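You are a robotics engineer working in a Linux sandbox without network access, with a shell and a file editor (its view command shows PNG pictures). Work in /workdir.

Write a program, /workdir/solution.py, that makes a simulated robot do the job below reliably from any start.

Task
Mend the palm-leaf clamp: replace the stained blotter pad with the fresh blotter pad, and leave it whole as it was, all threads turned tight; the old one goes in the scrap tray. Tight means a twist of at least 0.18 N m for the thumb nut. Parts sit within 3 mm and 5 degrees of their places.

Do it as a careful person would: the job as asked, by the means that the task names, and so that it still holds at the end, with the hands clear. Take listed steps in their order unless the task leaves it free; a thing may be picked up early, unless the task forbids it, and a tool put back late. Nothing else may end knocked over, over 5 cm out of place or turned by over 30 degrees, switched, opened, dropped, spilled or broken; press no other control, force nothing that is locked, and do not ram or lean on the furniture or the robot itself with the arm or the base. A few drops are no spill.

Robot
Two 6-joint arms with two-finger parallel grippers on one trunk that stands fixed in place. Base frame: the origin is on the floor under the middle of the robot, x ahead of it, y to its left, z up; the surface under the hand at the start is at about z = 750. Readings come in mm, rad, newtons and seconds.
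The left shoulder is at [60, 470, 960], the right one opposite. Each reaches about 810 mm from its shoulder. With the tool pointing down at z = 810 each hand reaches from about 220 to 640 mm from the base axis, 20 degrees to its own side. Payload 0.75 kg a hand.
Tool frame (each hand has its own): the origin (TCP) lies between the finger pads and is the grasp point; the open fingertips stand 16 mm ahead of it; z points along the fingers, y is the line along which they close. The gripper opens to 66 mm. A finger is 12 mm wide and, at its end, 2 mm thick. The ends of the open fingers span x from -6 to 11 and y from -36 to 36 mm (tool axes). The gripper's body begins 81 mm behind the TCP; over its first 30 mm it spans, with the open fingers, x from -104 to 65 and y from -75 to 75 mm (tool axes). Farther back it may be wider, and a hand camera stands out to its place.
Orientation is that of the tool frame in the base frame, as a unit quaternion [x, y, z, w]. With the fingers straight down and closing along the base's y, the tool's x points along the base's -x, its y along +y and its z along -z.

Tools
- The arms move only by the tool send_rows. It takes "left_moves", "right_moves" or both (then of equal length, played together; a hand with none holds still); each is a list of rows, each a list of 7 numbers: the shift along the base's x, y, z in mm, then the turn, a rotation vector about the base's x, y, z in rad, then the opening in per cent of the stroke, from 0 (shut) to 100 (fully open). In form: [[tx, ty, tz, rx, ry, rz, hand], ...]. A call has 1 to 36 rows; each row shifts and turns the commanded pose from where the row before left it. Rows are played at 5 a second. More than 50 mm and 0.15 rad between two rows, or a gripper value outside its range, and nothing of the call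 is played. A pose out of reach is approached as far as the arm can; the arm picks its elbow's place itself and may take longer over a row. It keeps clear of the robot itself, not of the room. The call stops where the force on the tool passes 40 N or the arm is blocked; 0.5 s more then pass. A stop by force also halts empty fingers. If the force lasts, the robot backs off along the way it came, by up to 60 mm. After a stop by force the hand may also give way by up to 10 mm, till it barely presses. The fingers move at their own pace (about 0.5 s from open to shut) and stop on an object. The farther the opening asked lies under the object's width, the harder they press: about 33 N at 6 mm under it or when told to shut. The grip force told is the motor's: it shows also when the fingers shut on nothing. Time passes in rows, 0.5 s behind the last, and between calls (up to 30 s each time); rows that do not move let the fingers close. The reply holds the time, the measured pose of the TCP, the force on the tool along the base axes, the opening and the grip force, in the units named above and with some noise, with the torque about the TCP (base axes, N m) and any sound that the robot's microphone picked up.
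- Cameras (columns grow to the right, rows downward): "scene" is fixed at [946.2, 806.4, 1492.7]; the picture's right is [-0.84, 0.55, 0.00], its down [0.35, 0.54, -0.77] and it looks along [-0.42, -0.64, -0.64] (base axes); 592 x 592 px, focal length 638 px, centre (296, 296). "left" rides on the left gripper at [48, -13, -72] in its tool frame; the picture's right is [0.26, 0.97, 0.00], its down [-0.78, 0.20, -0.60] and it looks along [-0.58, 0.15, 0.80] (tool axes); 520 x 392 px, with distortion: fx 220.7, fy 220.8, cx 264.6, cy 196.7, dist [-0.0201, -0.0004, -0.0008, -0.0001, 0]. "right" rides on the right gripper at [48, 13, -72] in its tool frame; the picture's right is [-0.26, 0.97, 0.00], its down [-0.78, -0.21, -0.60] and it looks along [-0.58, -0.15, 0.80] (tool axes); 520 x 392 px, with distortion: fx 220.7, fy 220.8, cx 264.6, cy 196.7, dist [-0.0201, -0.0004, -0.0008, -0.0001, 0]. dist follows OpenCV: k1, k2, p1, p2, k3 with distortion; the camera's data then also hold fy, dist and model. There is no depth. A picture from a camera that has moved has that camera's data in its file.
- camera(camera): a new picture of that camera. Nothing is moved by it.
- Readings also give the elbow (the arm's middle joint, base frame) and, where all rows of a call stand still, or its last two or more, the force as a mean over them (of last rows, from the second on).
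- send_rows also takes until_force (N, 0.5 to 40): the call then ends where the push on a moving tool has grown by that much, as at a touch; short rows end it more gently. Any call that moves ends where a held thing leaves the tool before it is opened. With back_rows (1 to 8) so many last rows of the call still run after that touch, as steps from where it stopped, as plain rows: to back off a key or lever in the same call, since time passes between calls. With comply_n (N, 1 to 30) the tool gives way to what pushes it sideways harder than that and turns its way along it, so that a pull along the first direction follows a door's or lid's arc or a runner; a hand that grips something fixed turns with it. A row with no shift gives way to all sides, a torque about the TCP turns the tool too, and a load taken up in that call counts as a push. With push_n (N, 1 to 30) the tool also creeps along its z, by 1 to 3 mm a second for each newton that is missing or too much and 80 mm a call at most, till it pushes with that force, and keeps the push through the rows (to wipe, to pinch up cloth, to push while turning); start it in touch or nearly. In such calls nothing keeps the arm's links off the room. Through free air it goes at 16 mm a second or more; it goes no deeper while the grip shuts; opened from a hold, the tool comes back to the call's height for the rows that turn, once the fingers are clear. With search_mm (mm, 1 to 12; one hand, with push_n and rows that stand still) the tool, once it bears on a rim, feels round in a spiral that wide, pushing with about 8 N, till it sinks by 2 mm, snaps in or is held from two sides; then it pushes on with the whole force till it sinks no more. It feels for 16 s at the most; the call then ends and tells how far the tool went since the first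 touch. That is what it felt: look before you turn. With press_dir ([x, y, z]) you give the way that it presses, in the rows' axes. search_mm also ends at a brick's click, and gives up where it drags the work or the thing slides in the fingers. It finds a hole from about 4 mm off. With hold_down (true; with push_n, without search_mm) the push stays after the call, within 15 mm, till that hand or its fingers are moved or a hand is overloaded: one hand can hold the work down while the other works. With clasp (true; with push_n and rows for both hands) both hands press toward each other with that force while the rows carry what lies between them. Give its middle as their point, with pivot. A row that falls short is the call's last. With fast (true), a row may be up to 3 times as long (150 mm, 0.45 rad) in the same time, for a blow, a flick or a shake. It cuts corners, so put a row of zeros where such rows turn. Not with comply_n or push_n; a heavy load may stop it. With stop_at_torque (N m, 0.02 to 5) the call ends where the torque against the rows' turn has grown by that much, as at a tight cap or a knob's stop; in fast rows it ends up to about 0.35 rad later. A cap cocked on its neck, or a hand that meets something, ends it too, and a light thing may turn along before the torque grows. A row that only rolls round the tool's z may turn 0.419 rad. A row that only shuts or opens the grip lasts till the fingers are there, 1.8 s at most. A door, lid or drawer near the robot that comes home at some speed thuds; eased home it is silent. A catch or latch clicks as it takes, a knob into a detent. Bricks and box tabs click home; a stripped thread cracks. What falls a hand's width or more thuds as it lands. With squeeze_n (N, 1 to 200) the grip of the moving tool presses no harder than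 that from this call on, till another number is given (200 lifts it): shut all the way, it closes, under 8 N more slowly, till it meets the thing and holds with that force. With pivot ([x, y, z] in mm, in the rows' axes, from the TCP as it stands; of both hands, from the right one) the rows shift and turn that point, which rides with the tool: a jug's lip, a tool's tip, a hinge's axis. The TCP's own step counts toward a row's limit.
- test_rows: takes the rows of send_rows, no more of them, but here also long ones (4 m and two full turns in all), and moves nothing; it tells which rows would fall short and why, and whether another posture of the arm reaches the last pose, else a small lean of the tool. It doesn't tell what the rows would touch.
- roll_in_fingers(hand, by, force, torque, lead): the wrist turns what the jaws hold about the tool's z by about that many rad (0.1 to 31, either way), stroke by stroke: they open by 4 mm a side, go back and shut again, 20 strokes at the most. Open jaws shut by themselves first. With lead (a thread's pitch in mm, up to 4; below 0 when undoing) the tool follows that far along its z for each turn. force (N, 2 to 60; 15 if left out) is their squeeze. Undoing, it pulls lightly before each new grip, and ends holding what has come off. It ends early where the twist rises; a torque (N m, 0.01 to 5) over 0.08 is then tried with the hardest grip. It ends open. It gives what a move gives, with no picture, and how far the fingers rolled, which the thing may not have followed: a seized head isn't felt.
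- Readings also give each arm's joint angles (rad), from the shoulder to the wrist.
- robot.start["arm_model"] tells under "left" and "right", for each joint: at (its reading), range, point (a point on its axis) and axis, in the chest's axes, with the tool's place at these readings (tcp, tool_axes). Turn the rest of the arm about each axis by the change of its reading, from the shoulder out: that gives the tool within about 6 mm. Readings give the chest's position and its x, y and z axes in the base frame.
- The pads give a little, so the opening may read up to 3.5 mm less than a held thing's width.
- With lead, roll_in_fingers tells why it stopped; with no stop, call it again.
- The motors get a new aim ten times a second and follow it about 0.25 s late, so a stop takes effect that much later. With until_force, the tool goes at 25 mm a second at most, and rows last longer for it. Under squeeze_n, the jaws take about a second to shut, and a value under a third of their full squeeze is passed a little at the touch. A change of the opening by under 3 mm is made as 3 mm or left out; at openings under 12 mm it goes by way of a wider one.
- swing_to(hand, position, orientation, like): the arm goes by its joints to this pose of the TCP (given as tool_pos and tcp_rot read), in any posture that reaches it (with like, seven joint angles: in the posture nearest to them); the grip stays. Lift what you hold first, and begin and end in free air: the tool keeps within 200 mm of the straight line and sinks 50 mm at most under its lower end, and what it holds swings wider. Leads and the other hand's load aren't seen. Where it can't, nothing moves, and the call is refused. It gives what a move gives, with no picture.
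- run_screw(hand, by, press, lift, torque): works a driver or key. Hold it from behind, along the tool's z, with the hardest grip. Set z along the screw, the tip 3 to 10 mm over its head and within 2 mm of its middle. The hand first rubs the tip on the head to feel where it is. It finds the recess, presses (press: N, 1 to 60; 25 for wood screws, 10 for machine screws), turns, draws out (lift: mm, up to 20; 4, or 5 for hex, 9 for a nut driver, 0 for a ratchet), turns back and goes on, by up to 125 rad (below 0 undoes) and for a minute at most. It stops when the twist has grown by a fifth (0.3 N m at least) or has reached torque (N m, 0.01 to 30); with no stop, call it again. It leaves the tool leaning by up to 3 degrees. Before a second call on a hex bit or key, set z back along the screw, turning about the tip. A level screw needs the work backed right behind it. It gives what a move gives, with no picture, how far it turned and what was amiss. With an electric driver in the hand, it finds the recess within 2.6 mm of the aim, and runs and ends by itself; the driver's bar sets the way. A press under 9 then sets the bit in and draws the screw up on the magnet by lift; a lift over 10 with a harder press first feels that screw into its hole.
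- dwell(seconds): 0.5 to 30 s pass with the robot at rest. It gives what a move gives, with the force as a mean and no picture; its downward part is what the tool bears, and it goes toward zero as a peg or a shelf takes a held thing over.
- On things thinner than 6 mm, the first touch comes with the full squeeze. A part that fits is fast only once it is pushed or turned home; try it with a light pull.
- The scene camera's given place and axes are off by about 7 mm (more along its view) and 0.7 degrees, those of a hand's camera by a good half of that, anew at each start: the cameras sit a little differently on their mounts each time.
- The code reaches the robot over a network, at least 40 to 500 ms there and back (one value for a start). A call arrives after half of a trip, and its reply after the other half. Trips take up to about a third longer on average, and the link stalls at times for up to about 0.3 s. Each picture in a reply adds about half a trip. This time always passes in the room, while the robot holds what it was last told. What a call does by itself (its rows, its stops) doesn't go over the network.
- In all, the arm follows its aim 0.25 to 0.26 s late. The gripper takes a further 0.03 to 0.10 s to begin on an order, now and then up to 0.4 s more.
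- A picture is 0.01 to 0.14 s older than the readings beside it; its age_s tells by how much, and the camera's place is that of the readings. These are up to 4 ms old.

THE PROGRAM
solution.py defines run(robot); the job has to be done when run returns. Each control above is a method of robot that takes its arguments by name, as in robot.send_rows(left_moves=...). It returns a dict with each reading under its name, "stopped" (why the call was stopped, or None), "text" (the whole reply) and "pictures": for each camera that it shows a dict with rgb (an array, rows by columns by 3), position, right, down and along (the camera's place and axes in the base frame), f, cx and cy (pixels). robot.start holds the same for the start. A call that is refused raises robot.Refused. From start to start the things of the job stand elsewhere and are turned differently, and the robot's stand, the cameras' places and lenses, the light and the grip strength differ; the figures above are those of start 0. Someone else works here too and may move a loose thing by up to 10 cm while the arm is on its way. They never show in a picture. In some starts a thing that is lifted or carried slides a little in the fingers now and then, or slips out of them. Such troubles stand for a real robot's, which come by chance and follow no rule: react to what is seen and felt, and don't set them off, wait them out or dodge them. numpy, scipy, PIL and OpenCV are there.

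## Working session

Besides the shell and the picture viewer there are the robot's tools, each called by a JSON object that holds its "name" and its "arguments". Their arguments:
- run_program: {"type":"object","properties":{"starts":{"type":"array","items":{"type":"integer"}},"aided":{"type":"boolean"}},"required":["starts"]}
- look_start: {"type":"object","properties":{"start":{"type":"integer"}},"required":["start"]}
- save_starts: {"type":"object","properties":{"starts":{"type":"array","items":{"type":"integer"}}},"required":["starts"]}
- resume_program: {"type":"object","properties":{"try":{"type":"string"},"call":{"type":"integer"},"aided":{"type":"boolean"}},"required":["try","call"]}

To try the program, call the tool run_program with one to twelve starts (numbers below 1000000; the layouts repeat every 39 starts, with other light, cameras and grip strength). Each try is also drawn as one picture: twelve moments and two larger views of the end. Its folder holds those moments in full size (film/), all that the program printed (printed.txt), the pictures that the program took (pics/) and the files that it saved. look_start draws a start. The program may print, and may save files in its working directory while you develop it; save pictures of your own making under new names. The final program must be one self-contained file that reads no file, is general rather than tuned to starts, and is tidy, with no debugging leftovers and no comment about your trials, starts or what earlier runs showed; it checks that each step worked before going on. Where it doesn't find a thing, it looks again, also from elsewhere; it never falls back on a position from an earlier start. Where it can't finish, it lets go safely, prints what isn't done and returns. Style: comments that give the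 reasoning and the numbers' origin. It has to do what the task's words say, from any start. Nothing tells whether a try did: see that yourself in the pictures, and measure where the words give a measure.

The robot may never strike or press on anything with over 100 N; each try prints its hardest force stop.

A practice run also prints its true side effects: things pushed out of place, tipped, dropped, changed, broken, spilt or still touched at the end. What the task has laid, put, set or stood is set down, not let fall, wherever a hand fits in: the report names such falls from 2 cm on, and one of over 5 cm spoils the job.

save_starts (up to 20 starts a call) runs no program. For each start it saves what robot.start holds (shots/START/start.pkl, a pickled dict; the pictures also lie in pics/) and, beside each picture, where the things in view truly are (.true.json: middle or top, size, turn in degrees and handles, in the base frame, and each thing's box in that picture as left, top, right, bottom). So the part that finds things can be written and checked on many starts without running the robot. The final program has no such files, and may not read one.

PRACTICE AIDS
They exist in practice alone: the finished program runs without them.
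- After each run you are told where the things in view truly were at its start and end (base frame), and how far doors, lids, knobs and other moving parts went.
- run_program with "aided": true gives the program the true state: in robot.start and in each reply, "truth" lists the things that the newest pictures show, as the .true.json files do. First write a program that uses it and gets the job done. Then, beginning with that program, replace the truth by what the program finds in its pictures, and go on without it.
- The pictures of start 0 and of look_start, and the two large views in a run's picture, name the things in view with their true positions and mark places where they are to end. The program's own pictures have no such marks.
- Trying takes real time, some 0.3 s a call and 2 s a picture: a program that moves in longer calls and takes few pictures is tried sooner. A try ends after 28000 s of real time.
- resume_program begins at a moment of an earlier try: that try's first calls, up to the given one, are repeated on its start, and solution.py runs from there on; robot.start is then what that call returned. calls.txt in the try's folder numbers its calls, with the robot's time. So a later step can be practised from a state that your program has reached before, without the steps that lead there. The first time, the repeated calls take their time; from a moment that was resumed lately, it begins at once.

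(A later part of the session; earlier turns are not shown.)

```bash
cd /workdir && sed -n 1,340p dev/p4_job.py
```

```text
# ---------------------------------------------------------------- the job

# Where a hand looks round from (x, y toward its own side, lean); high enough to pass over the leaflet.
LOOKOUTS = [(330, 130, 0.26), (250, 60, 0.0), (250, 280, 0.0), (420, 200, 0.26), (340, 300, 0.26), (330, 20, 0.26)]
LOOKOUT_HEIGHT = TABLE + 290
# The table in front of the robot, as a grid on which free room is sought.
GRID_X, GRID_Y = np.arange(150, 600, 5.0), np.arange(-450, 455, 5.0)
NUT_DEPTH = 11.0        # a nut is turned about the point this far ahead of the TCP, 5 mm under its top
# A chamfer catches what is within 1.8 mm.  After two straight tries, aims 1.3 mm to each side are tried.
AIMS = [(0, 0), (0, 0)] + [(1.3 * np.cos(a), 1.3 * np.sin(a)) for a in 2 * np.pi / 3 * np.array([0, 1, 2, 0.5, 1.5, 2.5])]
TIGHT = 0.25            # N m: the 0.18 asked for and twice the noise of 0.03; the fingers slip at about 0.35
TIGHT_ENOUGH = 0.21     # N m, where they slip sooner
SEAT_STIFFNESS = 0.17   # N m for each rad that a seated nut is turned on
WRIST_FRICTION = 0.08   # N m, till it has been measured
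TRIES = 6               # of each step


class Job:
    def __init__(self, robot):
        self.robot = robot
        self.mishaps = (Mishap, robot.Refused, np.linalg.LinAlgError)
        self.arms = [Arm(robot, "left"), Arm(robot, "right")]
        self.stained = Plate("stained pad", "green", 50, 10)
        self.fresh = Plate("fresh pad", "white", 50, 10)
        below = [Plate("bottom pad", "white", 50, 10), Plate("dark bundle", "wood", 50, 13)]
        above = [Plate("pale bundle", "yellow", 50, 13), Plate("top pad", "white", 50, 10),
                 Plate("board", "red", 54, 16)]
        self.nuts = [Nut("left nut", POST_AT), Nut("right nut", -POST_AT)]
        for a, b in (self.nuts, (self.fresh, above[1])):
            a.twin, b.twin = b, a
        self.clamp = Clamp(below + [self.stained] + above, list(self.nuts))
        self.tray = Thing("scrap tray", "blue", *TRAY)
        self.loose = [self.fresh]       # the parts that lie about
        self.pile = []                  # those of them that lie on each other, from the table up
        self.lost = None                # a thing that isn't where it was
        self.blocked = None             # the grid, with 1 where the table isn't bare
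        self.shunned = []               # places where something went wrong with a load
        self.active = self.arms[0]      # the arm that is out over the table
        self.worker = None              # the arm that handles the plates at the clamp
        self.steps = [("find the clamp, the tray and the fresh pad", self.survey)]
        self.steps += [(f"take the {nut.name} off", self.take_nut_off, nut) for nut in self.nuts]
        self.steps += [(f"take the {plate.name} off", self.pile_up, plate) for plate in above[::-1]]
        self.steps += [("put the stained pad into the scrap tray", self.scrap, self.stained)]
        self.steps += [(f"put the {plate.name} on", self.put_plate_on, plate) for plate in [self.fresh] + above]
        self.steps += [(f"screw the {nut.name} tight", self.put_nut_on, nut) for nut in self.nuts]
        self.steps += [("look the clamp over", self.look_over)]

    # ---- getting about

    def nearest(self, point):
        """The arm whose shoulder is nearer; the left if it is a near thing."""
        return self.arms[0] if point[1] > -12 else self.arms[1]

    def other(self, arm):
        return self.arms[arm is self.arms[0]]

    def park(self, arm):
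        self.travel(arm, hand_pose((230, 330 * arm.side, TABLE + 240), arm.heading / 2))

    def clearance(self, arm, T):
        """The height of the TCP at which hand and load, placed as in T, pass 15 mm over all that is known."""
        points = apply(T, [(x, y, TIP + 4) for x in (-50, 50) for y in (-55, 55)])
        points[:, 2] = T[2, 3] - TIP - 4
        if arm.held:
            points = np.vstack([points, apply(T @ arm.hold, arm.held.corners())])
        low, high = points.min(0) - 15, points.max(0) + 15
        top = TABLE + NUT_HEIGHT
        for thing in [self.clamp, self.tray] + self.loose:
            if thing.pose is not None:
                box = apply(thing.pose, thing.corners())
                if np.all(box.min(0)[:2] < high[:2]) and np.all(box.max(0)[:2] > low[:2]):
                    top = max(top, box[:, 2].max())
        return top + T[2, 3] - low[2]

    def travel(self, arm, T):
        """Go round by the corner nearest to the robot and farthest from the leaflet, which stands
        to the clamp's left.  A load is carried low, so that it wouldn't fall far.  Only one arm
        is out at a time; the other waits high up on its own side."""
        if self.active is not arm:
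            self.park(self.active)
        self.active = arm
        A = arm.tool()
        route = np.array([A[:2, 3], np.minimum(A[:2, 3], T[:2, 3]), T[:2, 3]])
        marks = np.r_[0, np.cumsum(np.linalg.norm(np.diff(route, axis=0), axis=1) + 1e-6)]
        poses = []
        for share in np.linspace(0, 1, int(marks[-1] / 25) + 2):
            poses.append(between(A, T, share))
            poses[-1][:2, 3] = [np.interp(share * marks[-1], marks, route[:, k]) for k in (0, 1)]
        needed = [self.clearance(arm, P) for P in poses]
        for k, P in enumerate(poses):
            P[2, 3] = max(needed[max(k - 2, 0):k + 3]) if arm.held else max(*needed, A[2, 3], T[2, 3])
        poses[0][2, 3] = max(poses[0][2, 3], A[2, 3])
        if arm.adrift:
            arm.move(raised(poses[0], 10))
            arm.swing(raised(poses[0], 10))
        arm.move(*poses, T)

    def lookout(self, arm, x, y, lean):
        self.travel(arm, hand_pose((x, y * arm.side, LOOKOUT_HEIGHT), 0.0, lean))
        return arm.view()

    # ---- finding things

    def search(self, thing, arms):
        """Look for the thing from one lookout after the other, beginning near where it was."""
        for arm in arms:
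            spots = LOOKOUTS
            if thing.pose is not None:
                spots = sorted(spots, key=lambda s: np.hypot(s[0] + 400 * s[2] - thing.pose[0, 3],
                                                             s[1] * arm.side - thing.pose[1, 3]))
            for x, y, lean in spots:
                view = self.lookout(arm, x, y, lean)
                if arm.locate(thing, 250, np.pi / 2, view=view, around=(x + 50 + 300 * lean, y * arm.side)):
                    return
        raise Failure(f"the {thing.name} can't be found")

    def calibrate(self, arm):
        """Views of the clamp from different sides tell the errors of all the arm's joints."""
        for k, (back, aside, height, heading) in enumerate([(60, 30, 210, 0.0), (70, 70, 170, 0.7), (0, 60, 165, 1.0)]):
            point = self.clamp.pose[:3, 3] + (-back, min(aside, 30) if arm.side > 0 else -aside - 30, height)
            self.travel(arm, hand_pose(point, heading * arm.heading))
            arm.locate(self.clamp, 60, 0.2, still=k > 0)

    def survey(self):
        for arm in self.arms:
            first = arm.view(arm.robot.start["pictures"][arm.name])
            arm.swing(hand_pose((260, 250 * arm.side, LOOKOUT_HEIGHT), 0.0, 0.1))
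            arm.mount = find_mount([first, arm.view()], arm.given_mount)
        self.search(self.clamp, self.arms)
        self.worker = self.nearest(self.clamp.pose[:3, 3])
        self.calibrate(self.worker)
        views = [(self.worker, self.lookout(self.worker, *spot)) for spot in LOOKOUTS[1:3]]
        helper, measured = self.other(self.worker), self.clamp.pose
        for spot in (LOOKOUTS[5], LOOKOUTS[1], LOOKOUTS[0]):
            views.append((helper, self.lookout(helper, *spot)))
            helper.locate(self.clamp, 80, 0.25, still=True, view=views[-1][1])
        self.clamp.pose = measured
        self.clamp.place_parts()
        for thing in (self.tray, self.fresh):
            self.search(thing, self.arms[::-1])
        bare = np.max([view.from_above("wood", arm.camera(view), GRID_X, GRID_Y, TABLE) for arm, view in views], 0)
        blocked = cv2.morphologyEx((bare <= 0).astype("u1"), cv2.MORPH_OPEN, np.ones((2, 2)))    # knots and glints
        # The robot's own stand is tall, and the hand widens upward: keep 20 mm more from the near side.
        self.blocked = cv2.dilate(blocked, np.ones((1, 5)), anchor=(4, 0))

    def free_spot(self, thing, wish, arms, reserved=()):
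        """Room for the thing and the fingers: nearest to the wish (from the clamp's middle), in easy
        reach of these arms, and so far in front of the clamp that the gripper's body (75 mm) clears
        a nut on it (14 mm) with room to spare."""
        x, y = np.meshgrid(GRID_X, GRID_Y)
        half = np.array([thing.width, thing.length]) / 2
        crowding = cv2.blur(self.blocked.astype("f4"), tuple(2 * ((half + (22, 12)) // 5).astype(int) + 1))
        wish = self.clamp.pose[:2, 3] + wish
        cost = np.hypot(x - wish[0], y - wish[1]) + 1e5 * crowding
        boxes = [apply(other.pose, other.corners())[:, :2] for other in self.loose + [self.tray] if other is not thing]
        for P in reserved:      # a plate with more room round it, and the fingers at its middle
            boxes += [P[:2, 3] + np.outer((-1, 1), size) for size in ((31, 131), (45, 32))]
        for box in boxes:
            beside = 22 if np.ptp(box[:, 1]) > 100 and isinstance(thing, Plate) else 8
            low, high = box.min(0) - half - (beside, 18), box.max(0) + half + (beside, 18)
            cost[(x > low[0]) & (x < high[0]) & (y > low[1]) & (y < high[1])] += 2e3
        for point in self.shunned:
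            cost[np.hypot(x - point[0], y - point[1]) < 50] += 100
        cost[x > self.clamp.pose[0, 3] - 105] = np.inf
        for arm in arms:
            reach = np.hypot(x - arm.shoulder[0], y - arm.shoulder[1])
            cost[(reach > EASY_REACH - 15) | (reach < 260)] = np.inf
        best = np.unravel_index(cost.argmin(), cost.shape)
        if cost[best] > 1900:
            raise Failure(f"there is no room on the table for the {thing.name}")
        return flat(x[best], y[best], TABLE, np.pi / 2)

    def passing_spot(self, plate):
        """Where both arms reach."""
        return self.free_spot(plate, (-165, -45 * self.worker.side - self.clamp.pose[1, 3]), self.arms)

    def pile_spot(self, plate):
        return self.free_spot(plate, (-165, 100 * self.worker.side), [self.worker], [self.passing_spot(plate)])

    def see(self, arm, thing):
        """Look at a thing from where the hand stands; someone may have moved it by 100 mm."""
        if not (arm.locate(thing) or arm.locate(thing, 130, np.pi / 2)):
            self.lost = thing
            raise Mishap(f"the {thing.name} isn't where it was")

    def close_in(self, arm, thing, hover, within):
        """Bring the hand to hover(), which depends on the thing's pose, looking again at each stage."""
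        for attempt in range(7):
            near = attempt > 0 and arm.miss(hover())[0] < 15 and apart(arm.tool(), hover())[1] < 0.2
            if near:
                arm.aim(hover(), within)
            else:
                self.travel(arm, raised(hover(), 45))
            self.see(arm, thing)
            aside, above = arm.miss(hover())
            if near and aside < 2 * within and abs(above) < 2.5:
                return
        raise Mishap(f"the hand doesn't come to rest over the {thing.name}")

    # ---- carrying

    def strike_off(self, thing):
        for group in (self.clamp.plates, self.clamp.nuts, self.loose, self.pile):
            if thing in group:
                group.remove(thing)

    def lift(self, arm, thing):
        self.strike_off(thing)
        arm.held, arm.hold = thing, inverse(arm.tool()) @ thing.pose
        arm.hold[1, 3] = 0.0        # the fingers centre it
        arm.rise(max(15, self.clearance(arm, arm.tool()) - arm.tool()[2, 3]), 5.0, touch=True)
        arm.check_hold()

    def placing(self, arm, P):
        """The hand's pose that puts what it holds at P, which way round suits the arm."""
        options = [P @ flat(0, 0, 0, turn) @ inverse(arm.hold) for turn in (0, np.pi)]
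        return max(options, key=lambda T: arm.side * T[1, 0])

    def set_down(self, arm, P, mark=None):
        """Lay the held thing at P, or at P in the frame of a mark that is looked at on the way."""
        thing, gap = arm.held, mark.height + 3 if mark else 12.0

        def place():
            return P if mark is None else mark.pose @ P

        def hover():
            return raised(self.placing(arm, place()), gap)

        if mark:    # from straight above the load would hide it
            self.travel(arm, pose(p=(-100, 0, 15)) @ hover())
            self.see(arm, mark)
        self.travel(arm, raised(hover(), 15))
        arm.check_hold()
        arm.aim(hover(), 2.0)
        if mark:
            self.see(arm, mark)
        arm.come_down(hover(), gap + 1.5, touch=True)
        thing.rest, now = place()[2, 3], arm.held_pose()
        if now[2, 3] > thing.rest + 6:
            raise Mishap(f"the {thing.name} doesn't get down")
        arm.release(thing)
        thing.pose, thing.askew = flat(*now[:2, 3], thing.rest, yaw_of(now)), False
        self.loose.append(thing)
        self.see(arm, thing)

    def put_aside(self, arm):
        thing = arm.held
        if isinstance(thing, Plate):
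            return self.set_down(arm, self.free_spot(thing, (-165, -45 * arm.side - self.clamp.pose[1, 3]), [arm]))
        lanes = [self.passing_spot(self.fresh), self.pile_spot(self.fresh)] if self.stained in self.clamp.plates else []
        spot = self.free_spot(thing, (-110, 60 * arm.side), [arm], lanes)
        spot[:3, :3] = rot((arm.heading - yaw_of(arm.tool()) + np.pi + yaw_of(arm.held_pose())) * UP)
        self.set_down(arm, spot)

    # ---- plates

    def plate_grasp(self, arm, plate, P):
        """Where the hand takes the plate if it lies at P, or None if that is out of reach.  It grips 20 mm
        from the middle, where its camera sees both holes; farther off it grips nearer the end and leans.
        The fingertips stay well over what the plate lies on; leaning, their corner dips by 7 mm x sine."""
        heading = yaw_of(P) + np.pi * np.round((0.85 * arm.heading - yaw_of(P)) / np.pi)
        for offset, most, reach in [(20, 0, 588), (20, 0.3, 580), (40, 0.5, 580), (60, 0.6, 585), (85, 0.7, 592)]:
            point = P[:3, 3] - offset * np.array([np.cos(heading), np.sin(heading), 0])
            G = arm.leaning(point + 0.4 * plate.height * UP, heading, TIP, most, reach)
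            if G is not None:
                return P @ inverse(flat(*P[:3, 3], yaw_of(P))) @ raised(G, 7 * np.hypot(*G[:2, 2]))
        return None

    def take_plate(self, arm, plate):
        gap = 0.6 * plate.height + 4.5      # hovering so, the fingertips are 4.5 mm over the plate

        def grasp():
            self.clamp.place_parts()
            G = self.plate_grasp(arm, plate, plate.pose)
            if G is None:
                raise Mishap(f"the {plate.name} is out of the {arm.name} arm's reach")
            return G

        self.close_in(arm, self.clamp if plate in self.clamp.plates else plate, lambda: raised(grasp(), gap), 1.0)
        # Too deep, the fingers would take the plate below as well; they may still sink as they shut.
        margin = 0.4 * plate.height - 2
        for _ in range(5):
            arm.come_down(raised(grasp(), gap), gap)
            aside, above = arm.miss(grasp())
            if aside < 2.5 and abs(above) < margin:
                arm.grip(plate)
                if arm.miss(grasp())[1] > -margin - 0.3:
                    return self.lift(arm, plate)
                arm.fingers(STROKE)
        raise Mishap(f"the fingers don't come to rest beside the {plate.name}")

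    def bring_near(self, arm, plate):
        """A plate that this arm can't take with an upright hand is passed to it by the other arm."""
        G = self.plate_grasp(arm, plate, plate.pose)
        if self.nearest(plate.pose[:3, 3]) is not arm and (G is None or not upright(G)):
            self.take_plate(self.other(arm), plate)
            self.set_down(self.other(arm), self.passing_spot(plate))

    def sight_posts(self, arm, hover):
        """What the hand holds hides the posts, so they are sighted beforehand, from the very pose in
        which it will be put on.  Gives the arm's joint errors as they are there."""
        last = None
        for attempt in range(6):
            if attempt == 0 or arm.miss(hover())[0] > 15:
                self.travel(arm, raised(hover(), 30))
            else:
                arm.move(raised(hover(), 8), hover(), step=8.0)
            view = arm.view()
            if not arm.locate(self.clamp, view=view):
                self.see(arm, self.clamp)
                continue
            self.clamp.pose = on_posts(view, arm.camera(view), self.clamp)
            read = arm.forward(view.joints) @ inverse(arm.forward(view.joints + arm.error)) @ self.clamp.pose
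            posts = apply(read, [(x, 0, POST_TOP) for x in self.clamp.bare_posts()])
            if last is not None and np.abs(posts - last)[:, :2].max() < 1.0:
                return arm.error.copy()
            last = posts
        raise Mishap("the posts aren't seen clearly")

    def holes_height(self, arm):
        """Look at the held plate: how high its underside is at the higher of its holes, over the table."""
        arm.check_hold()
        return apply(inverse(self.clamp.pose) @ arm.held_pose(), [(-POST_AT, 0, 0), (POST_AT, 0, 0)])[:, 2].max()

    def put_on_posts(self, arm, plate):
        """Come down from just over the posts; the plate's height then tells whether they have gone in."""
        def target(height, offset=(0, 0)):
            return self.placing(arm, self.clamp.at(*offset, height))

        self.travel(arm, target(POST_TOP + 15))
        for offset in AIMS:
            if not arm.check_hold():
                raise Mishap(f"the {plate.name} isn't made out in the fingers")
            arm.aim(target(POST_TOP + 5, offset), 0.9)
            arm.come_down(target(POST_TOP + 5, offset), 11.0, touch=True)
            height = self.holes_height(arm)
            if height < POST_TOP - 2.5:
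                break
            arm.rise(18)
```

```bash
cd /workdir && sed -n 340,700p dev/p4_job.py
```

```text
            arm.rise(18)
        else:
            raise Mishap(f"the {plate.name} doesn't go onto the posts")
        # A post that rubs tips the plate in the fingers till it wedges, so it is levelled stage by stage.
        seat = self.clamp.top()
        for _ in range(7):
            if height > seat + 2.5:
                arm.move(target(max(height - 15, seat - 2), offset), step=4.0, touch=True)
                height = self.holes_height(arm)
        arm.release(plate)
        self.clamp.plates.append(plate)
        self.clamp.place_parts()
        if not arm.locate(self.clamp):
            self.lost = plate
            raise Mishap(f"the {plate.name} isn't seen in its place")

    # ---- nuts

    def turning(self, arm, nut):
        """The two headings between which the hand turns the nut, lower one first, and its lean.
        Upright it rolls by half turns.  At a far post it leans outward, which holds for a quarter turn."""
        point = self.clamp.at(nut.post, 0, POST_TOP + NUT_HEIGHT)[:3, 3]
        if arm.leaning(point, arm.heading, NUT_DEPTH, 0.0) is not None:
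            return arm.heading - np.pi / 2, arm.heading + np.pi / 2, 0.0
        outward = np.arctan2(*(point - arm.shoulder)[1::-1])
        T = arm.leaning(point, outward + np.pi / 4, NUT_DEPTH, 0.6, EASY_REACH + 4)
        if T is None:
            raise Failure(f"the {nut.name} is out of reach")
        return outward - np.pi / 4, outward + np.pi / 4, np.arccos(-T[2, 2])

    @staticmethod
    def nut_grasp(P, heading, lean):
        """The hand on a nut at P; the fingertips stay 5 mm over its underside."""
        return hand_pose(P[:3, 3] + (NUT_HEIGHT - 5 + 6 * np.sin(lean)) * UP, heading, lean, NUT_DEPTH)

    def turn(self, arm, T, P, angle):
        """Turn the hand from the pose T about the axis of a nut at P."""
        count = int(abs(angle) / (0.4 if upright(T) else 0.13)) + 1
        arm.sweep([turned(T, P[:3, 3], a) for a in np.linspace(0, angle, count + 1)])

    def grip_nut(self, arm, nut, heading, lean):
        """With the open fingers beside the nut: a grip off its axis would drag the clamp about."""
        for _ in range(7):
            self.see(arm, nut)
            G = self.nut_grasp(nut.pose, heading, lean)
            aside, above = arm.miss(G)
            if aside < 1.3 and abs(above) < 2.8:
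                return arm.grip(nut)
            if aside > 9:
                break
            arm.come_down(G)
        raise Mishap(f"the fingers don't come to rest beside the {nut.name}")

    def approach_nut(self, arm, nut, heading, lean):
        def hover():
            return raised(self.nut_grasp(nut.pose, heading, lean), 6)

        self.close_in(arm, nut, hover, 1.5)
        arm.come_down(hover(), 6)
        self.grip_nut(arm, nut, heading, lean)

    def stroke(self, arm, nut, start, end, lean):
        """Turn the gripped nut from one heading to the other."""
        self.turn(arm, self.nut_grasp(nut.pose, start, lean), nut.pose, end - start)
        if not arm.grips(nut):
            raise Mishap(f"the fingers have slid off the {nut.name}")
        nut.turns += (end - start) / (2 * np.pi)
        nut.rest = self.clamp.nut_height(nut)

    def new_grip(self, arm, nut, start, end, lean):
        """Open, turn back from the end of a stroke to its start, and grip again."""
        arm.fingers(nut.width + 22)
        self.turn(arm, self.nut_grasp(nut.pose, end, lean), nut.pose, start - end)
        self.grip_nut(arm, nut, start, lean)

    def comes_off(self, arm):
        """Pull ever harder, up to some 15 N: the soft arm rises only if no thread holds the nut."""
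        before = arm.tool()
        for lead in (7, 11, 15, 19):
            arm.move(raised(before, lead), step=6.0, touch=True)
            if arm.miss(before)[1] > 3.5:
                return True
            if arm.push() < -BLOCKED:
                break
        arm.move(before, touch=True)
        arm.relax()
        return False

    def unscrew(self, arm, nut):
        """Turns beyond the thread's end do no harm, but a pull on a fast nut drags the clamp."""
        low, high, lean = self.turning(arm, nut)
        self.clamp.place_parts()
        self.approach_nut(arm, nut, low, lean)
        due = max(THREAD_TURNS, nut.turns) + 0.49
        for _ in range(int((THREAD_TURNS + 4) * 2 * np.pi / (high - low))):
            self.stroke(arm, nut, low, high, lean)
            if nut.turns > due:
                before = arm.tool()
                if self.comes_off(arm):
                    nut.pose = arm.tool() @ inverse(before) @ nut.pose
                    return self.lift(arm, nut)
                due = nut.turns + 0.99
            self.new_grip(arm, nut, low, high, lean)
        raise Mishap(f"the {nut.name} doesn't come off")

    def take_nut(self, arm, nut, lean=0.0):
        self.approach_nut(arm, nut, arm.heading, lean)
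        self.lift(arm, nut)

    def start_thread(self, arm, nut):
        """Take the nut to its post, press it on lightly and turn it, till a pull shows that the thread has it."""
        low, high, lean = self.turning(arm, nut)

        def over_post():
            return self.nut_grasp(self.clamp.at(nut.post, 0, POST_TOP + 5), high, lean)

        error = self.sight_posts(arm, over_post)
        self.take_nut(arm, nut, lean)
        arm.error = error
        for offset in AIMS:
            self.travel(arm, raised(over_post(), 15))
            if not arm.check_hold():
                raise Mishap(f"the {nut.name} isn't made out in the fingers")
            P = self.clamp.at(nut.post + offset[0], offset[1], POST_TOP + 5)
            T = pose(p=(P - over_post() @ arm.hold)[:3, 3]) @ over_post()
            arm.aim(T, 0.9)
            arm.come_down(T, 8.5, touch=True)
            self.turn(arm, raised(T, -8.5), P, low - high)
            if not self.comes_off(arm):
                break
        else:
            raise Mishap(f"the {nut.name} doesn't take its thread")
        arm.held = None
        nut.turns = THREAD_TURNS - (high - low) / (2 * np.pi)
        self.clamp.nuts.append(nut)
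        self.clamp.place_parts()
        self.new_grip(arm, nut, high, low, lean)

    def tighten(self, arm, nut):
        """Run the gripped nut down by quarter turns.  What the wrist reads while it runs freely is
        friction; what it reads beyond that is the twist, which is brought up in ever shorter steps
        till two readings agree, or till it grows no more because the fingers slip."""
        low, high, lean = self.turning(arm, nut)
        readings, most = [], 0.0
        for _ in range(int((THREAD_TURNS + 3) * 2 * np.pi / (high - low))):
            heading, twists = high, [0.0, 0.0]
            while heading > low + 1e-3:
                step = min(np.clip((TIGHT - most) / SEAT_STIFFNESS, 0.15, np.pi / 2), heading - low)
                self.stroke(arm, nut, heading, heading - step, lean)
                heading -= step
                readings.append(arm.torque())
                twists.append(readings[-1] - (np.median(readings[:12]) if len(readings) > 8 else WRIST_FRICTION))
                most = max(*twists[-2:], 0.7 * most)
                if min(twists[-2:]) > TIGHT or TIGHT_ENOUGH < twists[-3] > twists[-1] - 0.015:
                    return
            self.new_grip(arm, nut, high, low, lean)
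        raise Mishap(f"the {nut.name} doesn't get tight")

    # ---- the steps; each begins with empty hands and goes on from wherever a mishap has left things

    def take_nut_off(self, nut):
        if nut in self.clamp.nuts:
            arm = self.nearest(nut.pose[:3, 3])
            self.unscrew(arm, nut)
            self.put_aside(arm)

    def pile_up(self, plate):
        self.bring_near(self.worker, plate)
        self.take_plate(self.worker, plate)
        top = self.pile[-1] if self.pile else None
        self.set_down(self.worker, raised(top.pose, top.height) if top else self.pile_spot(plate))
        self.pile.append(plate)

    def in_tray(self, plate):
        corners = apply(inverse(self.tray.pose) @ plate.pose, plate.corners())
        return np.all(np.abs(corners) < (TRAY[0] / 2, TRAY[1] / 2, TRAY[2]))

    def scrap(self, plate):
        if not self.in_tray(plate):
            arm = self.nearest(self.tray.pose[:3, 3])
            self.bring_near(arm, plate)
            self.take_plate(arm, plate)
            self.set_down(arm, pose(p=(0, 0, TRAY_FLOOR)), self.tray)
        if not self.in_tray(plate):
            raise Mishap(f"the {plate.name} doesn't lie in the tray")

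    def put_plate_on(self, plate):
        arm = self.worker
        if plate not in self.clamp.plates:
            self.bring_near(arm, plate)
            error = self.sight_posts(arm, lambda: self.plate_grasp(arm, plate, self.clamp.at(0, 0, POST_TOP + 5)))
            self.take_plate(arm, plate)
            arm.error = error
            self.put_on_posts(arm, plate)

    def put_nut_on(self, nut):
        arm = self.nearest(self.clamp.at(nut.post, 0, 0)[:3, 3])
        if nut in self.clamp.nuts:
            self.approach_nut(arm, nut, *self.turning(arm, nut)[1:])
        else:
            self.start_thread(arm, nut)
        self.tighten(arm, nut)
        arm.relax()
        arm.fingers(nut.width + 22)
        nut.turns = 0.0
        self.see(arm, nut)
        if nut.pose[2, 3] > self.clamp.nut_height(nut) + 2.5:
            nut.turns = (nut.pose[2, 3] - self.clamp.nut_height(nut)) / PITCH
            self.take_nut_off(nut)
            raise Mishap(f"the {nut.name} jammed before it was down")
        arm.rise(45)
        arm.fingers(STROKE)

    def look_over(self):
        self.search(self.clamp, [self.active, self.other(self.active)])
        self.park(self.active)

    # ---- mishaps

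    def find_again(self, thing):
        """A part that has fallen onto its posts is left there; one that lies on the clamp or against it
        is moved out of the way."""
        arm = self.active
        if isinstance(thing, (Plate, Nut)):
            self.strike_off(thing)
            thing.askew = True
        if not arm.locate(thing, 130, np.pi / 2):
            arm = self.nearest(thing.pose[:3, 3])
            self.search(thing, [arm, self.other(arm)])
        self.lost = None
        if not thing.askew:
            return
        P = inverse(self.clamp.pose) @ thing.pose
        if isinstance(thing, Nut) and np.hypot(P[0, 3] - thing.post, P[1, 3]) < 12:
            thing.askew = False
            self.clamp.nuts.append(thing)
        elif isinstance(thing, Plate) and P[2, 2] > 0.999 and np.all(np.abs(P[:3, 3] - self.clamp.top() * UP) < (9, 9, 5)):
            thing.askew = False
            self.clamp.plates.append(thing)
        else:
            self.loose.append(thing)
        self.clamp.place_parts()

    def clear_clamp(self):
        for thing in list(self.loose):
            corners = apply(inverse(self.clamp.pose) @ thing.pose, thing.corners())[:, :2]
            reach = np.add(BED[:2], 20) / 2
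            if thing.askew and np.all(corners.min(0) < reach) and np.all(corners.max(0) > -reach):
                arm = self.nearest(thing.pose[:3, 3])
                (self.take_nut if isinstance(thing, Nut) else self.take_plate)(arm, thing)
                self.put_aside(arm)

    def empty_hands(self):
        arm = self.active
        arm.fingers(arm.opening)        # gives the fingers time to shut on nothing
        if arm.held and arm.grips(arm.held):
            self.shunned.append(arm.held_pose()[:2, 3])
            arm.rise(30, 5.0, touch=True)
            self.put_aside(arm)
        else:
            if arm.held:
                arm.held.pose, self.lost, arm.held = arm.held_pose(), arm.held, None
            arm.fingers(STROKE)
            arm.rise(60)

    def recover(self):
        """Get back to empty hands, with every thing's place known."""
        lost = self.lost
        if lost and self.active.held:       # the mark that a load was bound for
            self.lost = None
        self.empty_hands()
        for thing in {self.lost, lost} - {None}:
            self.find_again(thing)
        if self.blocked is not None:
            self.clear_clamp()

    def give_up(self):
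        """Put down what is held, on a free spot or else where the hand stands, and take the hand away."""
        arm = self.active
        for way_out in (self.empty_hands, lambda: arm.held and self.lower(arm), lambda: self.park(arm)):
            try:
                way_out()
            except (Failure, *self.mishaps) as trouble:
                print(f"On the way out: {trouble}.")

    @staticmethod
    def lower(arm):
        while arm.held_pose()[2, 3] > TABLE + 3 and arm.push() < BLOCKED:
            arm.rise(-8, touch=True)
        arm.release(arm.held)

    def attempt(self, step, *things):
        for count in range(TRIES):
            try:
                if count:
                    self.recover()
                return step(*things)
            except self.mishaps as mishap:
                print(f"Trying again: {mishap}.")
        raise Failure(f"{TRIES} tries weren't enough")

    def work(self):
        try:
            while self.steps:
                self.attempt(*self.steps[0][1:])
                self.steps.pop(0)
        except Failure as failure:
            print(f"Giving up: {failure}.  Not done: " + "; ".join(step[0] for step in self.steps) + ".")
            self.give_up()


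def run(robot):
    Job(robot).work()
```

```bash
cd /workdir && cat dev/hooks.py dev/rp.py dev/pp.py dev/pics.py; ls runs; ls runs/022* | head -40
```

```text
# ======== DEV HOOKS
import pickle as _pk, copy as _cp, time as _tm, os as _os
np.set_printoptions(precision=2,suppress=True,linewidth=200)
_LOG=[]; _S=dict(truth=None,n=0,match=None,job=None,pic=None)
_NAMES={'clamp':'clamp bed','stained pad':'stained blotter pad','fresh pad':'fresh blotter pad','top pad':'blotter pad','pale bundle':'pale leaf bundle','board':'clamp board','scrap tray':'scrap tray','left nut':'thumb nut','right nut':'thumb nut'}
class _Rob:
    def __init__(s,r): s.r=r; s.start=r.start; s.Refused=r.Refused
    def __getattr__(s,n):
        def f(**k):
            d=getattr(s.r,n)(**k); _S['n']+=1
            if n=='camera':
                _S['truth']=d.get('truth'); p=dict(d['pictures'][k['camera']]); p['rgb']=cv2.imencode('.png',p['rgb'])[1]; _S['pic']=p
            else: _S['t']=d.get('t')
            if d.get('stopped'): print('   STOP',d['stopped'][:200])
            for l in d.get('text','').split('\n'):
                if 'sound' in l or 'heard' in l: print('   SOUND',l[:200])
            return d
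        return f
def _true(thing,near=None):
    c=[t for t in _S['truth'] or [] if t['name']==_NAMES.get(thing.name)]
    if not c: return None
    if near is not None: c.sort(key=lambda t:np.linalg.norm(np.array(t['centre'])-near))
    return c[0]
def _tt(thing,near):
    t=_true(thing,near); return '' if t is None else f"true {t['centre']} {t['yaw']} {t['tilt']}"
_match=match
def match(*a):
    r=_match(*a); _S['match'].append((int(r[2]),round(float(r[3]),2))); return r
def _arm(a): return {k:_cp.deepcopy(v) for k,v in a.__dict__.items() if k not in('robot','reply')}
_locate=Arm.locate
def locate(self,thing,radius=15.,turned=.12,still=False,view=None,around=None):
    view=view or self.view(); _S['match']=[]; st=_pk.dumps((self,thing)); t0=_tm.process_time(); old=thing.pose
    ok=_locate(self,thing,radius,turned,still,view,around)
    _LOG.append(dict(kind='locate',n=_S['n'],pic=_S['pic'],state=st,args=(radius,turned,still),around=around,ok=ok,truth=_S['truth'],gap=view.gap,joints=view.joints,pose=thing.pose))
    P=thing.pose
    print(f"  #{_S['n']} see {self.name[0]} {thing.name}",'still' if still else '',_S['match'],'OK' if ok else 'FAIL',
      *([] if P is None else [P[:3,3].round(1),round(np.degrees(yaw_of(P)),1)]),_tt(thing,None if P is None else P[:3,3]),'err',np.degrees(self.error).round(2),f'{_tm.process_time()-t0:.1f}s')
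    return ok
Arm.locate=locate
_check=Arm.check_hold
def check_hold(self):
    _S['match']=[]; st=_pk.dumps((self,self.held)); H=self.hold
    try: _check(self)
    finally:
        _LOG.append(dict(kind='hold',n=_S['n'],pic=_S['pic'],state=st,truth=_S['truth'],gap=self.gap(),joints=self.read_joints(),hold=self.hold))
        x=untwist(inverse(H)@self.hold); P=self.held_pose(); c=apply(P,(0,0,self.held.height/2))
        print(f"  #{_S['n']} hold {self.held.name}",_S['match'],'gap',self.gap(),'moved',x[:3].round(1),np.degrees(x[3:]).round(1),'at',c.round(1),'tilt',np.degrees(P[:2,2]).round(1),_tt(self.held,c))
Arm.check_hold=check_hold
_cd=Arm.come_down
def come_down(self,T,further=0.):
    m=_cd(self,T,further); print(f"     down {further:.0f}",m.round(1),np.degrees(rotvec(self.tool()[:3,:3]@T[:3,:3].T)).round(1),'F',self.reply[self.name+'_ft_force'],'r',int(self.stretch(T))); return m
Arm.come_down=come_down
_sw=Arm.sweep
def sweep(self,poses,**o):
    r=_sw(self,poses,**o); T=self.tool()
    print('     sweep',(T[:3,3]-poses[-1][:3,3]).round(1),np.degrees(rotvec(T[:3,:3]@poses[-1][:3,:3].T)).round(1),'F',self.reply[self.name+'_ft_force'],'Mz',self.reply[self.name+'_moment'][2],'gap',self.gap()); return r
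Arm.sweep=sweep
def _gs(self):
    d=dict(self.__dict__); d.pop('robot',None); d['reply']={k:v for k,v in d['reply'].items() if k not in('pictures','truth','text','arm_model')}; return d
Arm.__getstate__=_gs
Job.__getstate__=lambda s:{k:v for k,v in s.__dict__.items() if k!='robot'}
def _note(self,text,arm):
    arm.robot.camera(camera=arm.name); print('   NOTE',text,arm.tool()[:3,3].round(1),[(t['name'],t['centre'],t['yaw'],t['tilt']) for t in _S['truth'] or [] if 'centre' in t])
Job.note=_note
def _wrap(name):
    f=getattr(Job,name)
    def g(self,*a,**k):
        print(f"#{_S['n']} t={_S.get('t')} {name}",[getattr(x,'name','') for x in a if hasattr(x,'name')]); r=f(self,*a,**k)
        if name=='survey': cv2.imwrite('map.png',cv2.resize(255*self.blocked,None,fx=4,fy=4,interpolation=0))
        return r
    g.__name__=name; setattr(Job,name,g)
for _n in 'survey search calibrate take_plate set_down sight_posts put_on_posts unscrew start_thread tighten take_nut recover'.split():
    if hasattr(Job,_n): _wrap(_n)
_att=Job.attempt
def attempt(self,step,*things):
    print(f"=== #{_S['n']} t={_S.get('t')} STEP",self.steps[0][0]); _pk.dump((self,_S['n']),open(f"ck_{_S['n']}.pkl",'wb')); _att(self,step,*things)
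Job.attempt=attempt
_co=Job.comes_off
def comes_off(self,arm):
    b=arm.tool()[:3,3]; r=_co(self,arm); print('     pull',r,(arm.tool()[:3,3]-b).round(1),'grip',arm.reply[arm.name+'_grip_force']); return r
Job.comes_off=comes_off
_op=on_posts
def on_posts(view,camera,clamp):
    P=_op(view,camera,clamp); print('     posts',(untwist(inverse(clamp.pose)@P)[[0,1,5]]*[1,1,57.3]).round(2),P[:2,3].round(1),round(np.degrees(yaw_of(P)),2)); return P
_CK=None
def _run(robot,orig=run):
    if _CK is None: return orig(robot)
    import base64,zlib
    job,_S['n']=_pk.loads(zlib.decompress(base64.b64decode(_CK)))
    job.robot=robot
    for a in job.arms: a.robot=robot
    _patch(job); job.work()
def _patch(job): pass
def run(robot):
    import sys,types
    m=types.ModuleType('sol'); m.__dict__.update(globals()); sys.modules['sol']=m
    for c in (Arm,Thing,Plate,Nut,Clamp,Job,View): c.__module__='sol'
    try: _run(_Rob(robot))
    finally: _pk.dump(_LOG,open('log.pkl','wb')); print('END',_S.get('t'))
"""Replay of logged sightings with the present dev/sol.py.  rp.py RUN cols scale n1 n2 ... (no n: all, text only)"""
import sys,glob,pickle,cv2,numpy as np
sys.path.insert(0,'/workdir/dev')
import sol
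from sol import *
from mont import mont
np.set_printoptions(precision=2,suppress=True,linewidth=200)
def load(run):
    return pickle.load(open(sorted(glob.glob('/workdir/runs/'+run+'*'))[0]+'/log.pkl','rb'))
def picture(e):
    p=dict(e['pic']); p['rgb']=cv2.imdecode(p['rgb'],1); return p
def setup(e):
    arm,thing=pickle.loads(e['state'])
    view=View(picture(e),e['joints'],e['gap'])
    for side in (-1, 1):
        view.cover(apply(inverse(arm.mount), (FINGER_HULL + (0, view.gap / 2, 0)) * (1, side, 1)))
    return arm,thing,view
M=[]
_m=sol.match
def match(view,thing,place,x,prior,*a,**k):
    r=_m(view,thing,place,x,prior,*a,**k); M.append((place(x),place(r[0]),int(r[2]),round(float(r[3]),2))); return r
sol.match=match
def draw(view,thing,Ts,k=2,colour=False):
    im=view.rgb[...,::-1].astype('u1')
    if colour: im=cv2.cvtColor((255*view.colour(thing.face()[0])).astype('u1'),8)
    im=cv2.resize(im,None,fx=k,fy=k,interpolation=cv2.INTER_CUBIC)
    for T,c in Ts:
        eye=inverse(T)[:3,3]; p=thing.shape(eye).seen_from(eye)[0]; p=apply(T,p); p=p[view.shows(p)]
        for u in (view.project(p)+.5)*k-.5: cv2.circle(im,tuple((u*4).round().astype(int)),3,c,-1,cv2.LINE_AA,2)
    return im
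def replay(e):
    arm,thing,view=setup(e); M.clear()
    if e['kind']=='locate':
        ok=arm.locate(thing,*e['args'],view=view,around=e['around']); P=thing.pose
    else:
        arm.view=lambda:view
        try: arm.check_hold(); ok=True
        except Mishap: ok=False
        P=arm.held_pose()
    return arm,thing,view,ok,P
if __name__=='__main__':
    log=load(sys.argv[1]); want=[a for a in sys.argv[4:]]; ims=[]
    for e in log:
        if want and str(e['n']) not in want and str(e['n'])+'c' not in want: continue
        arm,thing,view,ok,P=replay(e)
        print(e['n'],e['kind'],thing.name,ok,[m[2:] for m in M],*([] if P is None else [P[:3,3].round(1),round(np.degrees(yaw_of(P)),1)]))
        if want:
            Ts=[(M[0][1],(0,255,0) if ok else (0,0,255))] if M else []
            if ok and thing.name=='clamp' and thing.bare_posts():
                P2=on_posts(view,arm.camera(view),thing); print('   posts',untwist(inverse(thing.pose)@P2)[[0,1,5]]*[1,1,57.3],P2[:2,3]); Ts=[(inverse(arm.camera(view))@P2,(0,255,0))]
            im=draw(view,thing,Ts); cv2.putText(im,str(e['n']),(5,30),0,1,(0,255,255),2); ims.append(im)
            if str(e['n'])+'c' in want: ims.append(draw(view,thing,Ts,colour=True))
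    if want: mont(ims,int(sys.argv[2]),'/workdir/v/a.png',float(sys.argv[3])/2)
"""pp.py RUN n...: zoomed post sightings"""
import sys; sys.path.insert(0,'/workdir/dev')
from rp import *
ims=[]
for spec in sys.argv[1:]:
  run,ns=spec.split(':'); log={e['n']:e for e in load(run)}
  for n in map(int,ns.split(',')):
    a,t,v,ok,P=replay(log[n]); P2=on_posts(v,a.camera(v),t); T=inverse(a.camera(v))@P2; eye=inverse(T)[:3,3]
    print(run,n,ok,untwist(inverse(P)@P2)[[0,1,5]]*[1,1,57.3],P2[:2,3])
    for x in sorted(t.bare_posts(),key=lambda x:abs(x-eye[0])):
        c=v.project(apply(T,(x,0,90))).astype(int)
        if not(0<c[0]<520 and 0<c[1]<392): continue
        im=np.pad(picture(log[n])['rgb'][...,::-1],((30,30),(30,30),(0,0)))[c[1]:c[1]+60,c[0]:c[0]+60]
        im=cv2.resize(im,None,fx=4,fy=4,interpolation=cv2.INTER_CUBIC)
        for u in (v.project(apply(T,t.post_outline(x,eye).seen_from(eye)[0]))-c+30.5)*4-.5: cv2.circle(im,tuple((u*4).round().astype(int)),4,(0,255,0),-1,cv2.LINE_AA,2)
        cv2.putText(im,f'{run}:{n}',(3,15),0,.5,(0,255,255),1); ims.append(im)
mont(ims,7,'/workdir/v/a.png')
"""pics.py RUN cols scale [call numbers...] -> v/a.png (pictures of a run, labelled by camera-call number)"""
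import sys,glob,cv2,re
sys.path.insert(0,'/workdir/dev')
from mont import mont
run=sorted(glob.glob('/workdir/runs/'+sys.argv[1]+'*'))[0]; cols=int(sys.argv[2]); sc=float(sys.argv[3]); want=[int(a) for a in sys.argv[4:]]
fs=[f for f in sorted(glob.glob(run+'/pics/*.png'),key=lambda f:int(f.split('/')[-1].split('_')[0])) if not f.split('/')[-1].startswith('000')]
calls=[int(l.split()[0]) for l in open(run+'/calls.txt') if l.strip().endswith('camera')]
calls=calls[len(calls)-len(fs):] if len(calls)>=len(fs) else calls
ims=[]
for c,f in zip(calls,fs):
    if want and c not in want: continue
    im=cv2.imread(f); cv2.putText(im,f'{c} {f.split("_")[-1][0]}',(3,18),0,.6,(0,255,255),2); ims.append(im)
mont(ims,cols,'/workdir/v/a.png',sc)
003_start0
004_start0
004_start1
005_start0
006_start0
007_start0
008_start0
009_start0
010_start0
011_start0
012_start0
013_start0
014_start0
015_start0
016_start0
017_start0
018_start0
019_start0
020_start0
021_start0
022_start1
022_start11
022_start16
022_start22
023_start0
024_start0
024_start16
runs/022_start1:
calls.txt
ck_0.pkl
ck_134.pkl
ck_256.pkl
ck_27.pkl
ck_276.pkl
ck_296.pkl
ck_317.pkl
ck_365.pkl
ck_423.pkl
ck_454.pkl
ck_485.pkl
ck_512.pkl
ck_608.pkl
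film
film.png
log.pkl
map.png
pics
printed.txt
solution.py

runs/022_start11:
calls.txt
ck_0.pkl
ck_218.pkl
ck_238.pkl
ck_259.pkl
ck_27.pkl
ck_279.pkl
ck_321.pkl
ck_371.pkl
ck_98.pkl
film
film.png
log.pkl
map.png
pics
printed.txt
```

View /workdir/start0/pics/000_scene.png

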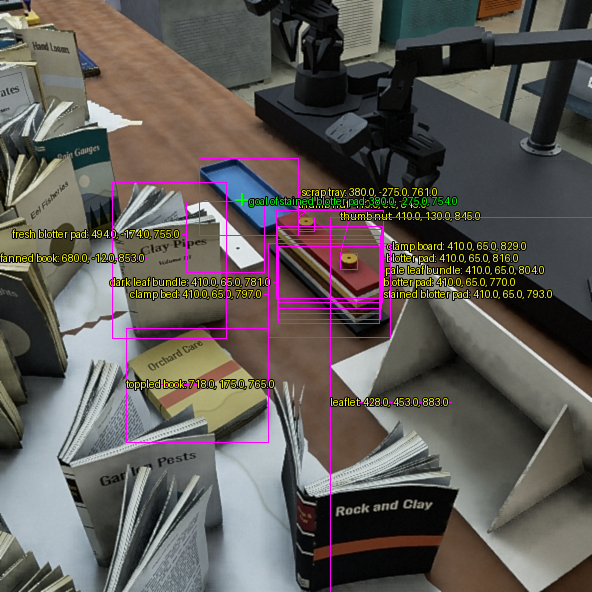

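```bash
cd /workdir && nproc && free -g && tail -60 runs/022_start11/printed.txt | cut -c1-220; cat shots/0/pics/*scene*.true.json | head -60
```

```text
2
               total        used        free      shared  buff/cache   available
Mem:               3           0           3           0           0           3
Swap:              0           0           0
     down 0 [ 0.8  1.2 -0. ] [-0.1  0.2  0. ] F [-0.7, 1.2, 2.6] r 547
     down 0 [-0.1  0.3 -0.4] [-0.1  0.1  0. ] F [0.5, 0.0, 2.3] r 547
     down 10 [-0.9 -1.4  0.2] [-0.3  0.1  0.1] F [1.3, -0.4, 2.6] r 547
  #364 hold fresh pad [(119, 1.0)] gap 49.0 moved [-0.  0.  0.] [ 0.1 -0.1 -0. ] at [510.3 158.4 842.3] tilt [0.1 0.2] true [509.0, 165.0, 842.0] -90.0 0
  #366 hold fresh pad [(114, 0.96)] gap 49.0 moved [-0.   0.   0.1] [0.2 0.  0. ] at [510.8 159.  793.2] tilt [0.1 0. ] true [509.0, 166.0, 793.0] -90.0 0
  #371 see l clamp  [(227, 0.98)] OK [510.3 160.1 750. ] 89.3 true [510.0, 166.0, 797.0] -90.0 0 err [ 1.62  0.38 -0.59 -1.91 -1.33  1.15] 0.1s
=== #371 t=684.1 STEP put the pale bundle on
#371 t=684.1 sight_posts ['left']
  #373 see l clamp  [(199, 0.93)] OK [509.9 160.6 750. ] 89.3 true [510.0, 166.0, 797.0] -90.0 0 err [ 1.62  0.39 -0.55 -1.87 -1.37  1.13] 0.3s
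     posts [ 0.   -0.65  0.13] [510.6 160.6] 89.39
  #375 see l clamp  [(185, 0.91)] OK [509.7 160.  750. ] 89.3 true [510.0, 166.0, 797.0] -90.0 0 err [ 1.62  0.42 -0.55 -1.85 -1.38  1.13] 0.3s
     posts [ 0.   -0.75  0.04] [510.5 160. ] 89.32
  #377 see l clamp  [(185, 0.9)] OK [509.7 160.  750. ] 89.3 true [510.0, 166.0, 797.0] -90.0 0 err [ 1.63  0.41 -0.54 -1.84 -1.38  1.13] 0.3s
     posts [-0.1  -0.65  0.13] [510.4 159.9] 89.38
#377 t=689.7 take_plate ['left', 'pale bundle']
  #379 see l pale bundle  [(128, 0.98)] OK [347.6 268.2 776. ] 90.1 true [344.0, 272.0, 782.0] -89.0 0 err [ 1.63  0.41 -0.58 -1.83 -1.38  1.14] 0.1s
     down 0 [-0.   0.6 -1.7] [-0.1  0.1  0.3] F [-1.9, 0.1, 1.4] r 343
     down 0 [ 0.8 -1.  -0.6] [ 0.2 -0.3  0.1] F [1.3, 0.4, 3.4] r 343
     down 0 [ 0.4 -0.7  0.1] [ 0.  -0.1  0.1] F [0.8, -0.3, 3.7] r 343
  #383 see l pale bundle  [(129, 1.0)] OK [347.8 267.9 776. ] 89.9 true [344.0, 272.0, 782.0] -89.0 0 err [ 1.63  0.25 -0.48 -1.88 -1.43  1.08] 0.1s
     down 14 [0.1 0.7 0. ] [-0.1  0.4  0. ] F [1.8, -1.0, 3.1] r 344
  #388 hold pale bundle [(119, 1.0)] gap 49.2 moved [-1.2 -0.3  0.1] [0.  0.2 0.4] at [345.9 267.2 807.8] tilt [0.2 0.1] true [342.0, 272.0, 808.0] -89.0 0
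#388 t=707.8 put_on_posts ['left', 'pale bundle']
   STOP stopped in row 5 (left hand): the held thing left the tool; the commanded pose is now the measured one
Trying again: the left arm was stopped: stopped in row 5 (left hand): the held thing left the tool; the commanded pose is now the measured one.
#389 t=710.2 recover []
END 713.9
Traceback (most recent call last):
  File "solution.py", line 1471, in run
    try: _run(_Rob(robot))
         ~~~~^^^^^^^^^^^^^
  File "solution.py", line 1460, in _run
    if _CK is None: return orig(robot)
                           ~~~~^^^^^^^
  File "solution.py", line 1372, in run
    Job(robot).work()
    ~~~~~~~~~~~~~~~^^
  File "solution.py", line 1365, in work
    self.attempt(*self.steps[0][1:])
    ~~~~~~~~~~~~^^^^^^^^^^^^^^^^^^^^
  File "solution.py", line 1449, in attempt
    print(f"=== #{_S['n']} t={_S.get('t')} STEP",self.steps[0][0]); _pk.dump((self,_S['n']),open(f"ck_{_S['n']}.pkl",'wb')); _att(self,step,*things)
                                                                                                                             ~~~~^^^^^^^^^^^^^^^^^^^
  File "solution.py", line 1356, in attempt
    self.recover()
    ~~~~~~~~~~~~^^
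  File "solution.py", line 1441, in g
    print(f"#{_S['n']} t={_S.get('t')} {name}",[getattr(x,'name','') for x in a if hasattr(x,'name')]); r=f(self,*a,**k)
                                                                                                          ~^^^^^^^^^^^^^
  File "solution.py", line 1345, in recover
    self.note("recover", arm)
    ~~~~~~~~~^^^^^^^^^^^^^^^^
  File "solution.py", line 1436, in _note
    arm.robot.camera(camera=arm.name); print('   NOTE',text,arm.tool()[:3,3].round(1),[(t['name'],t['centre'],t['yaw'],t['tilt']) for t in _S['truth'] or []])
                                                                                                  ~^^^^^^^^^^
KeyError: 'centre'
{"time_s": 0.0, "things": [{"name": "blotter pad", "centre": [410.0, 65.0, 770.0], "size": [250.0, 50.0, 10.0], "yaw": -90.0, "tilt": 0, "foot_top_z": [765.0, 775.0], "box": [278, 246, 379, 323]}, {"name": "dark leaf bundle", "centre": [410.0, 65.0, 781.0], "size": [250.0, 50.0, 13.0], "yaw": -90.0, "tilt": 0, "foot_top_z": [775.0, 788.0], "box": [277, 239, 380, 319]}, {"name": "fresh blotter pad", "centre": [494.0, -174.0, 755.0], "size": [250.0, 50.0, 10.0], "yaw": -91.0, "tilt": 0, "foot_top_z": [750.0, 760.0], "box": [186, 201, 264, 272]}, {"name": "pale leaf bundle", "centre": [410.0, 65.0, 804.0], "size": [250.0, 50.0, 13.0], "yaw": -90.0, "tilt": 0, "foot_top_z": [798.0, 811.0], "box": [277, 229, 381, 308]}, {"name": "blotter pad", "centre": [410.0, 65.0, 816.0], "size": [250.0, 50.0, 10.0], "yaw": -90.0, "tilt": 0, "foot_top_z": [811.0, 821.0], "box": [277, 226, 382, 302]}, {"name": "clamp board", "centre": [410.0, 65.0, 829.0], "size": [250.0, 54.0, 16.0], "yaw": -90.0, "tilt": 0, "foot_top_z": [821.0, 837.0], "box": [276, 210, 383, 298]}, {"name": "thumb nut",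 "centre": [410.0, 130.0, 845.0], "size": [28.0, 28.0, 16.0], "yaw": -90.0, "tilt": 0, "foot_top_z": [837.0, 853.0], "box": [340, 253, 357, 269]}, {"name": "thumb nut", "centre": [410.0, 0.0, 845.0], "size": [28.0, 28.0, 16.0], "yaw": -90.0, "tilt": 0, "foot_top_z": [837.0, 853.0], "box": [298, 217, 314, 231]}, {"name": "stained blotter pad", "centre": [410.0, 65.0, 793.0], "size": [250.0, 50.0, 10.0], "yaw": -90.0, "tilt": 0, "foot_top_z": [788.0, 798.0], "box": [277, 235, 380, 313]}, {"name": "scrap", "top": [380.0, -275.0, 754.0], "size": [284.0, 94.0], "yaw": -90.0}, {"name": "clamp bed", "centre": [410.0, 65.0, 797.0], "size": [290.0, 70.0, 93.0], "yaw": -90.0, "tilt": 0, "foot_top_z": [750.0, 843.0], "box": [268, 243, 390, 337]}, {"name": "leaflet", "centre": [428.0, 453.0, 883.0], "size": [420.0, 193.0, 265.0], "yaw": -91.0, "tilt": 0, "foot_top_z": [750.0, 1015.0], "box": [330, 217, 592, 592]}, {"name": "scrap tray", "centre": [380.0, -275.0, 761.0], "size": [290.0, 100.0, 22.0], "yaw": -90.0, "tilt": 0, "foot_top_z": [750.0, 772.0], "box": [199, 158, 298, 235]}, {"name": "fanned book", "centre": [680.0, -12.0, 853.0], "size": [192.0, 142.0, 206.0], "yaw": -71.0, "tilt": 0, "foot_top_z": [750.0, 956.0], "box": [112, 182, 226, 338]}, {"name": "toppled book", "centre": [718.0, 175.0, 765.0], "size": [135.0, 195.0, 30.0], "yaw": -174.0, "tilt": 0, "foot_top_z": [750.0, 780.0], "box": [126, 328, 268, 442]}]}
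```

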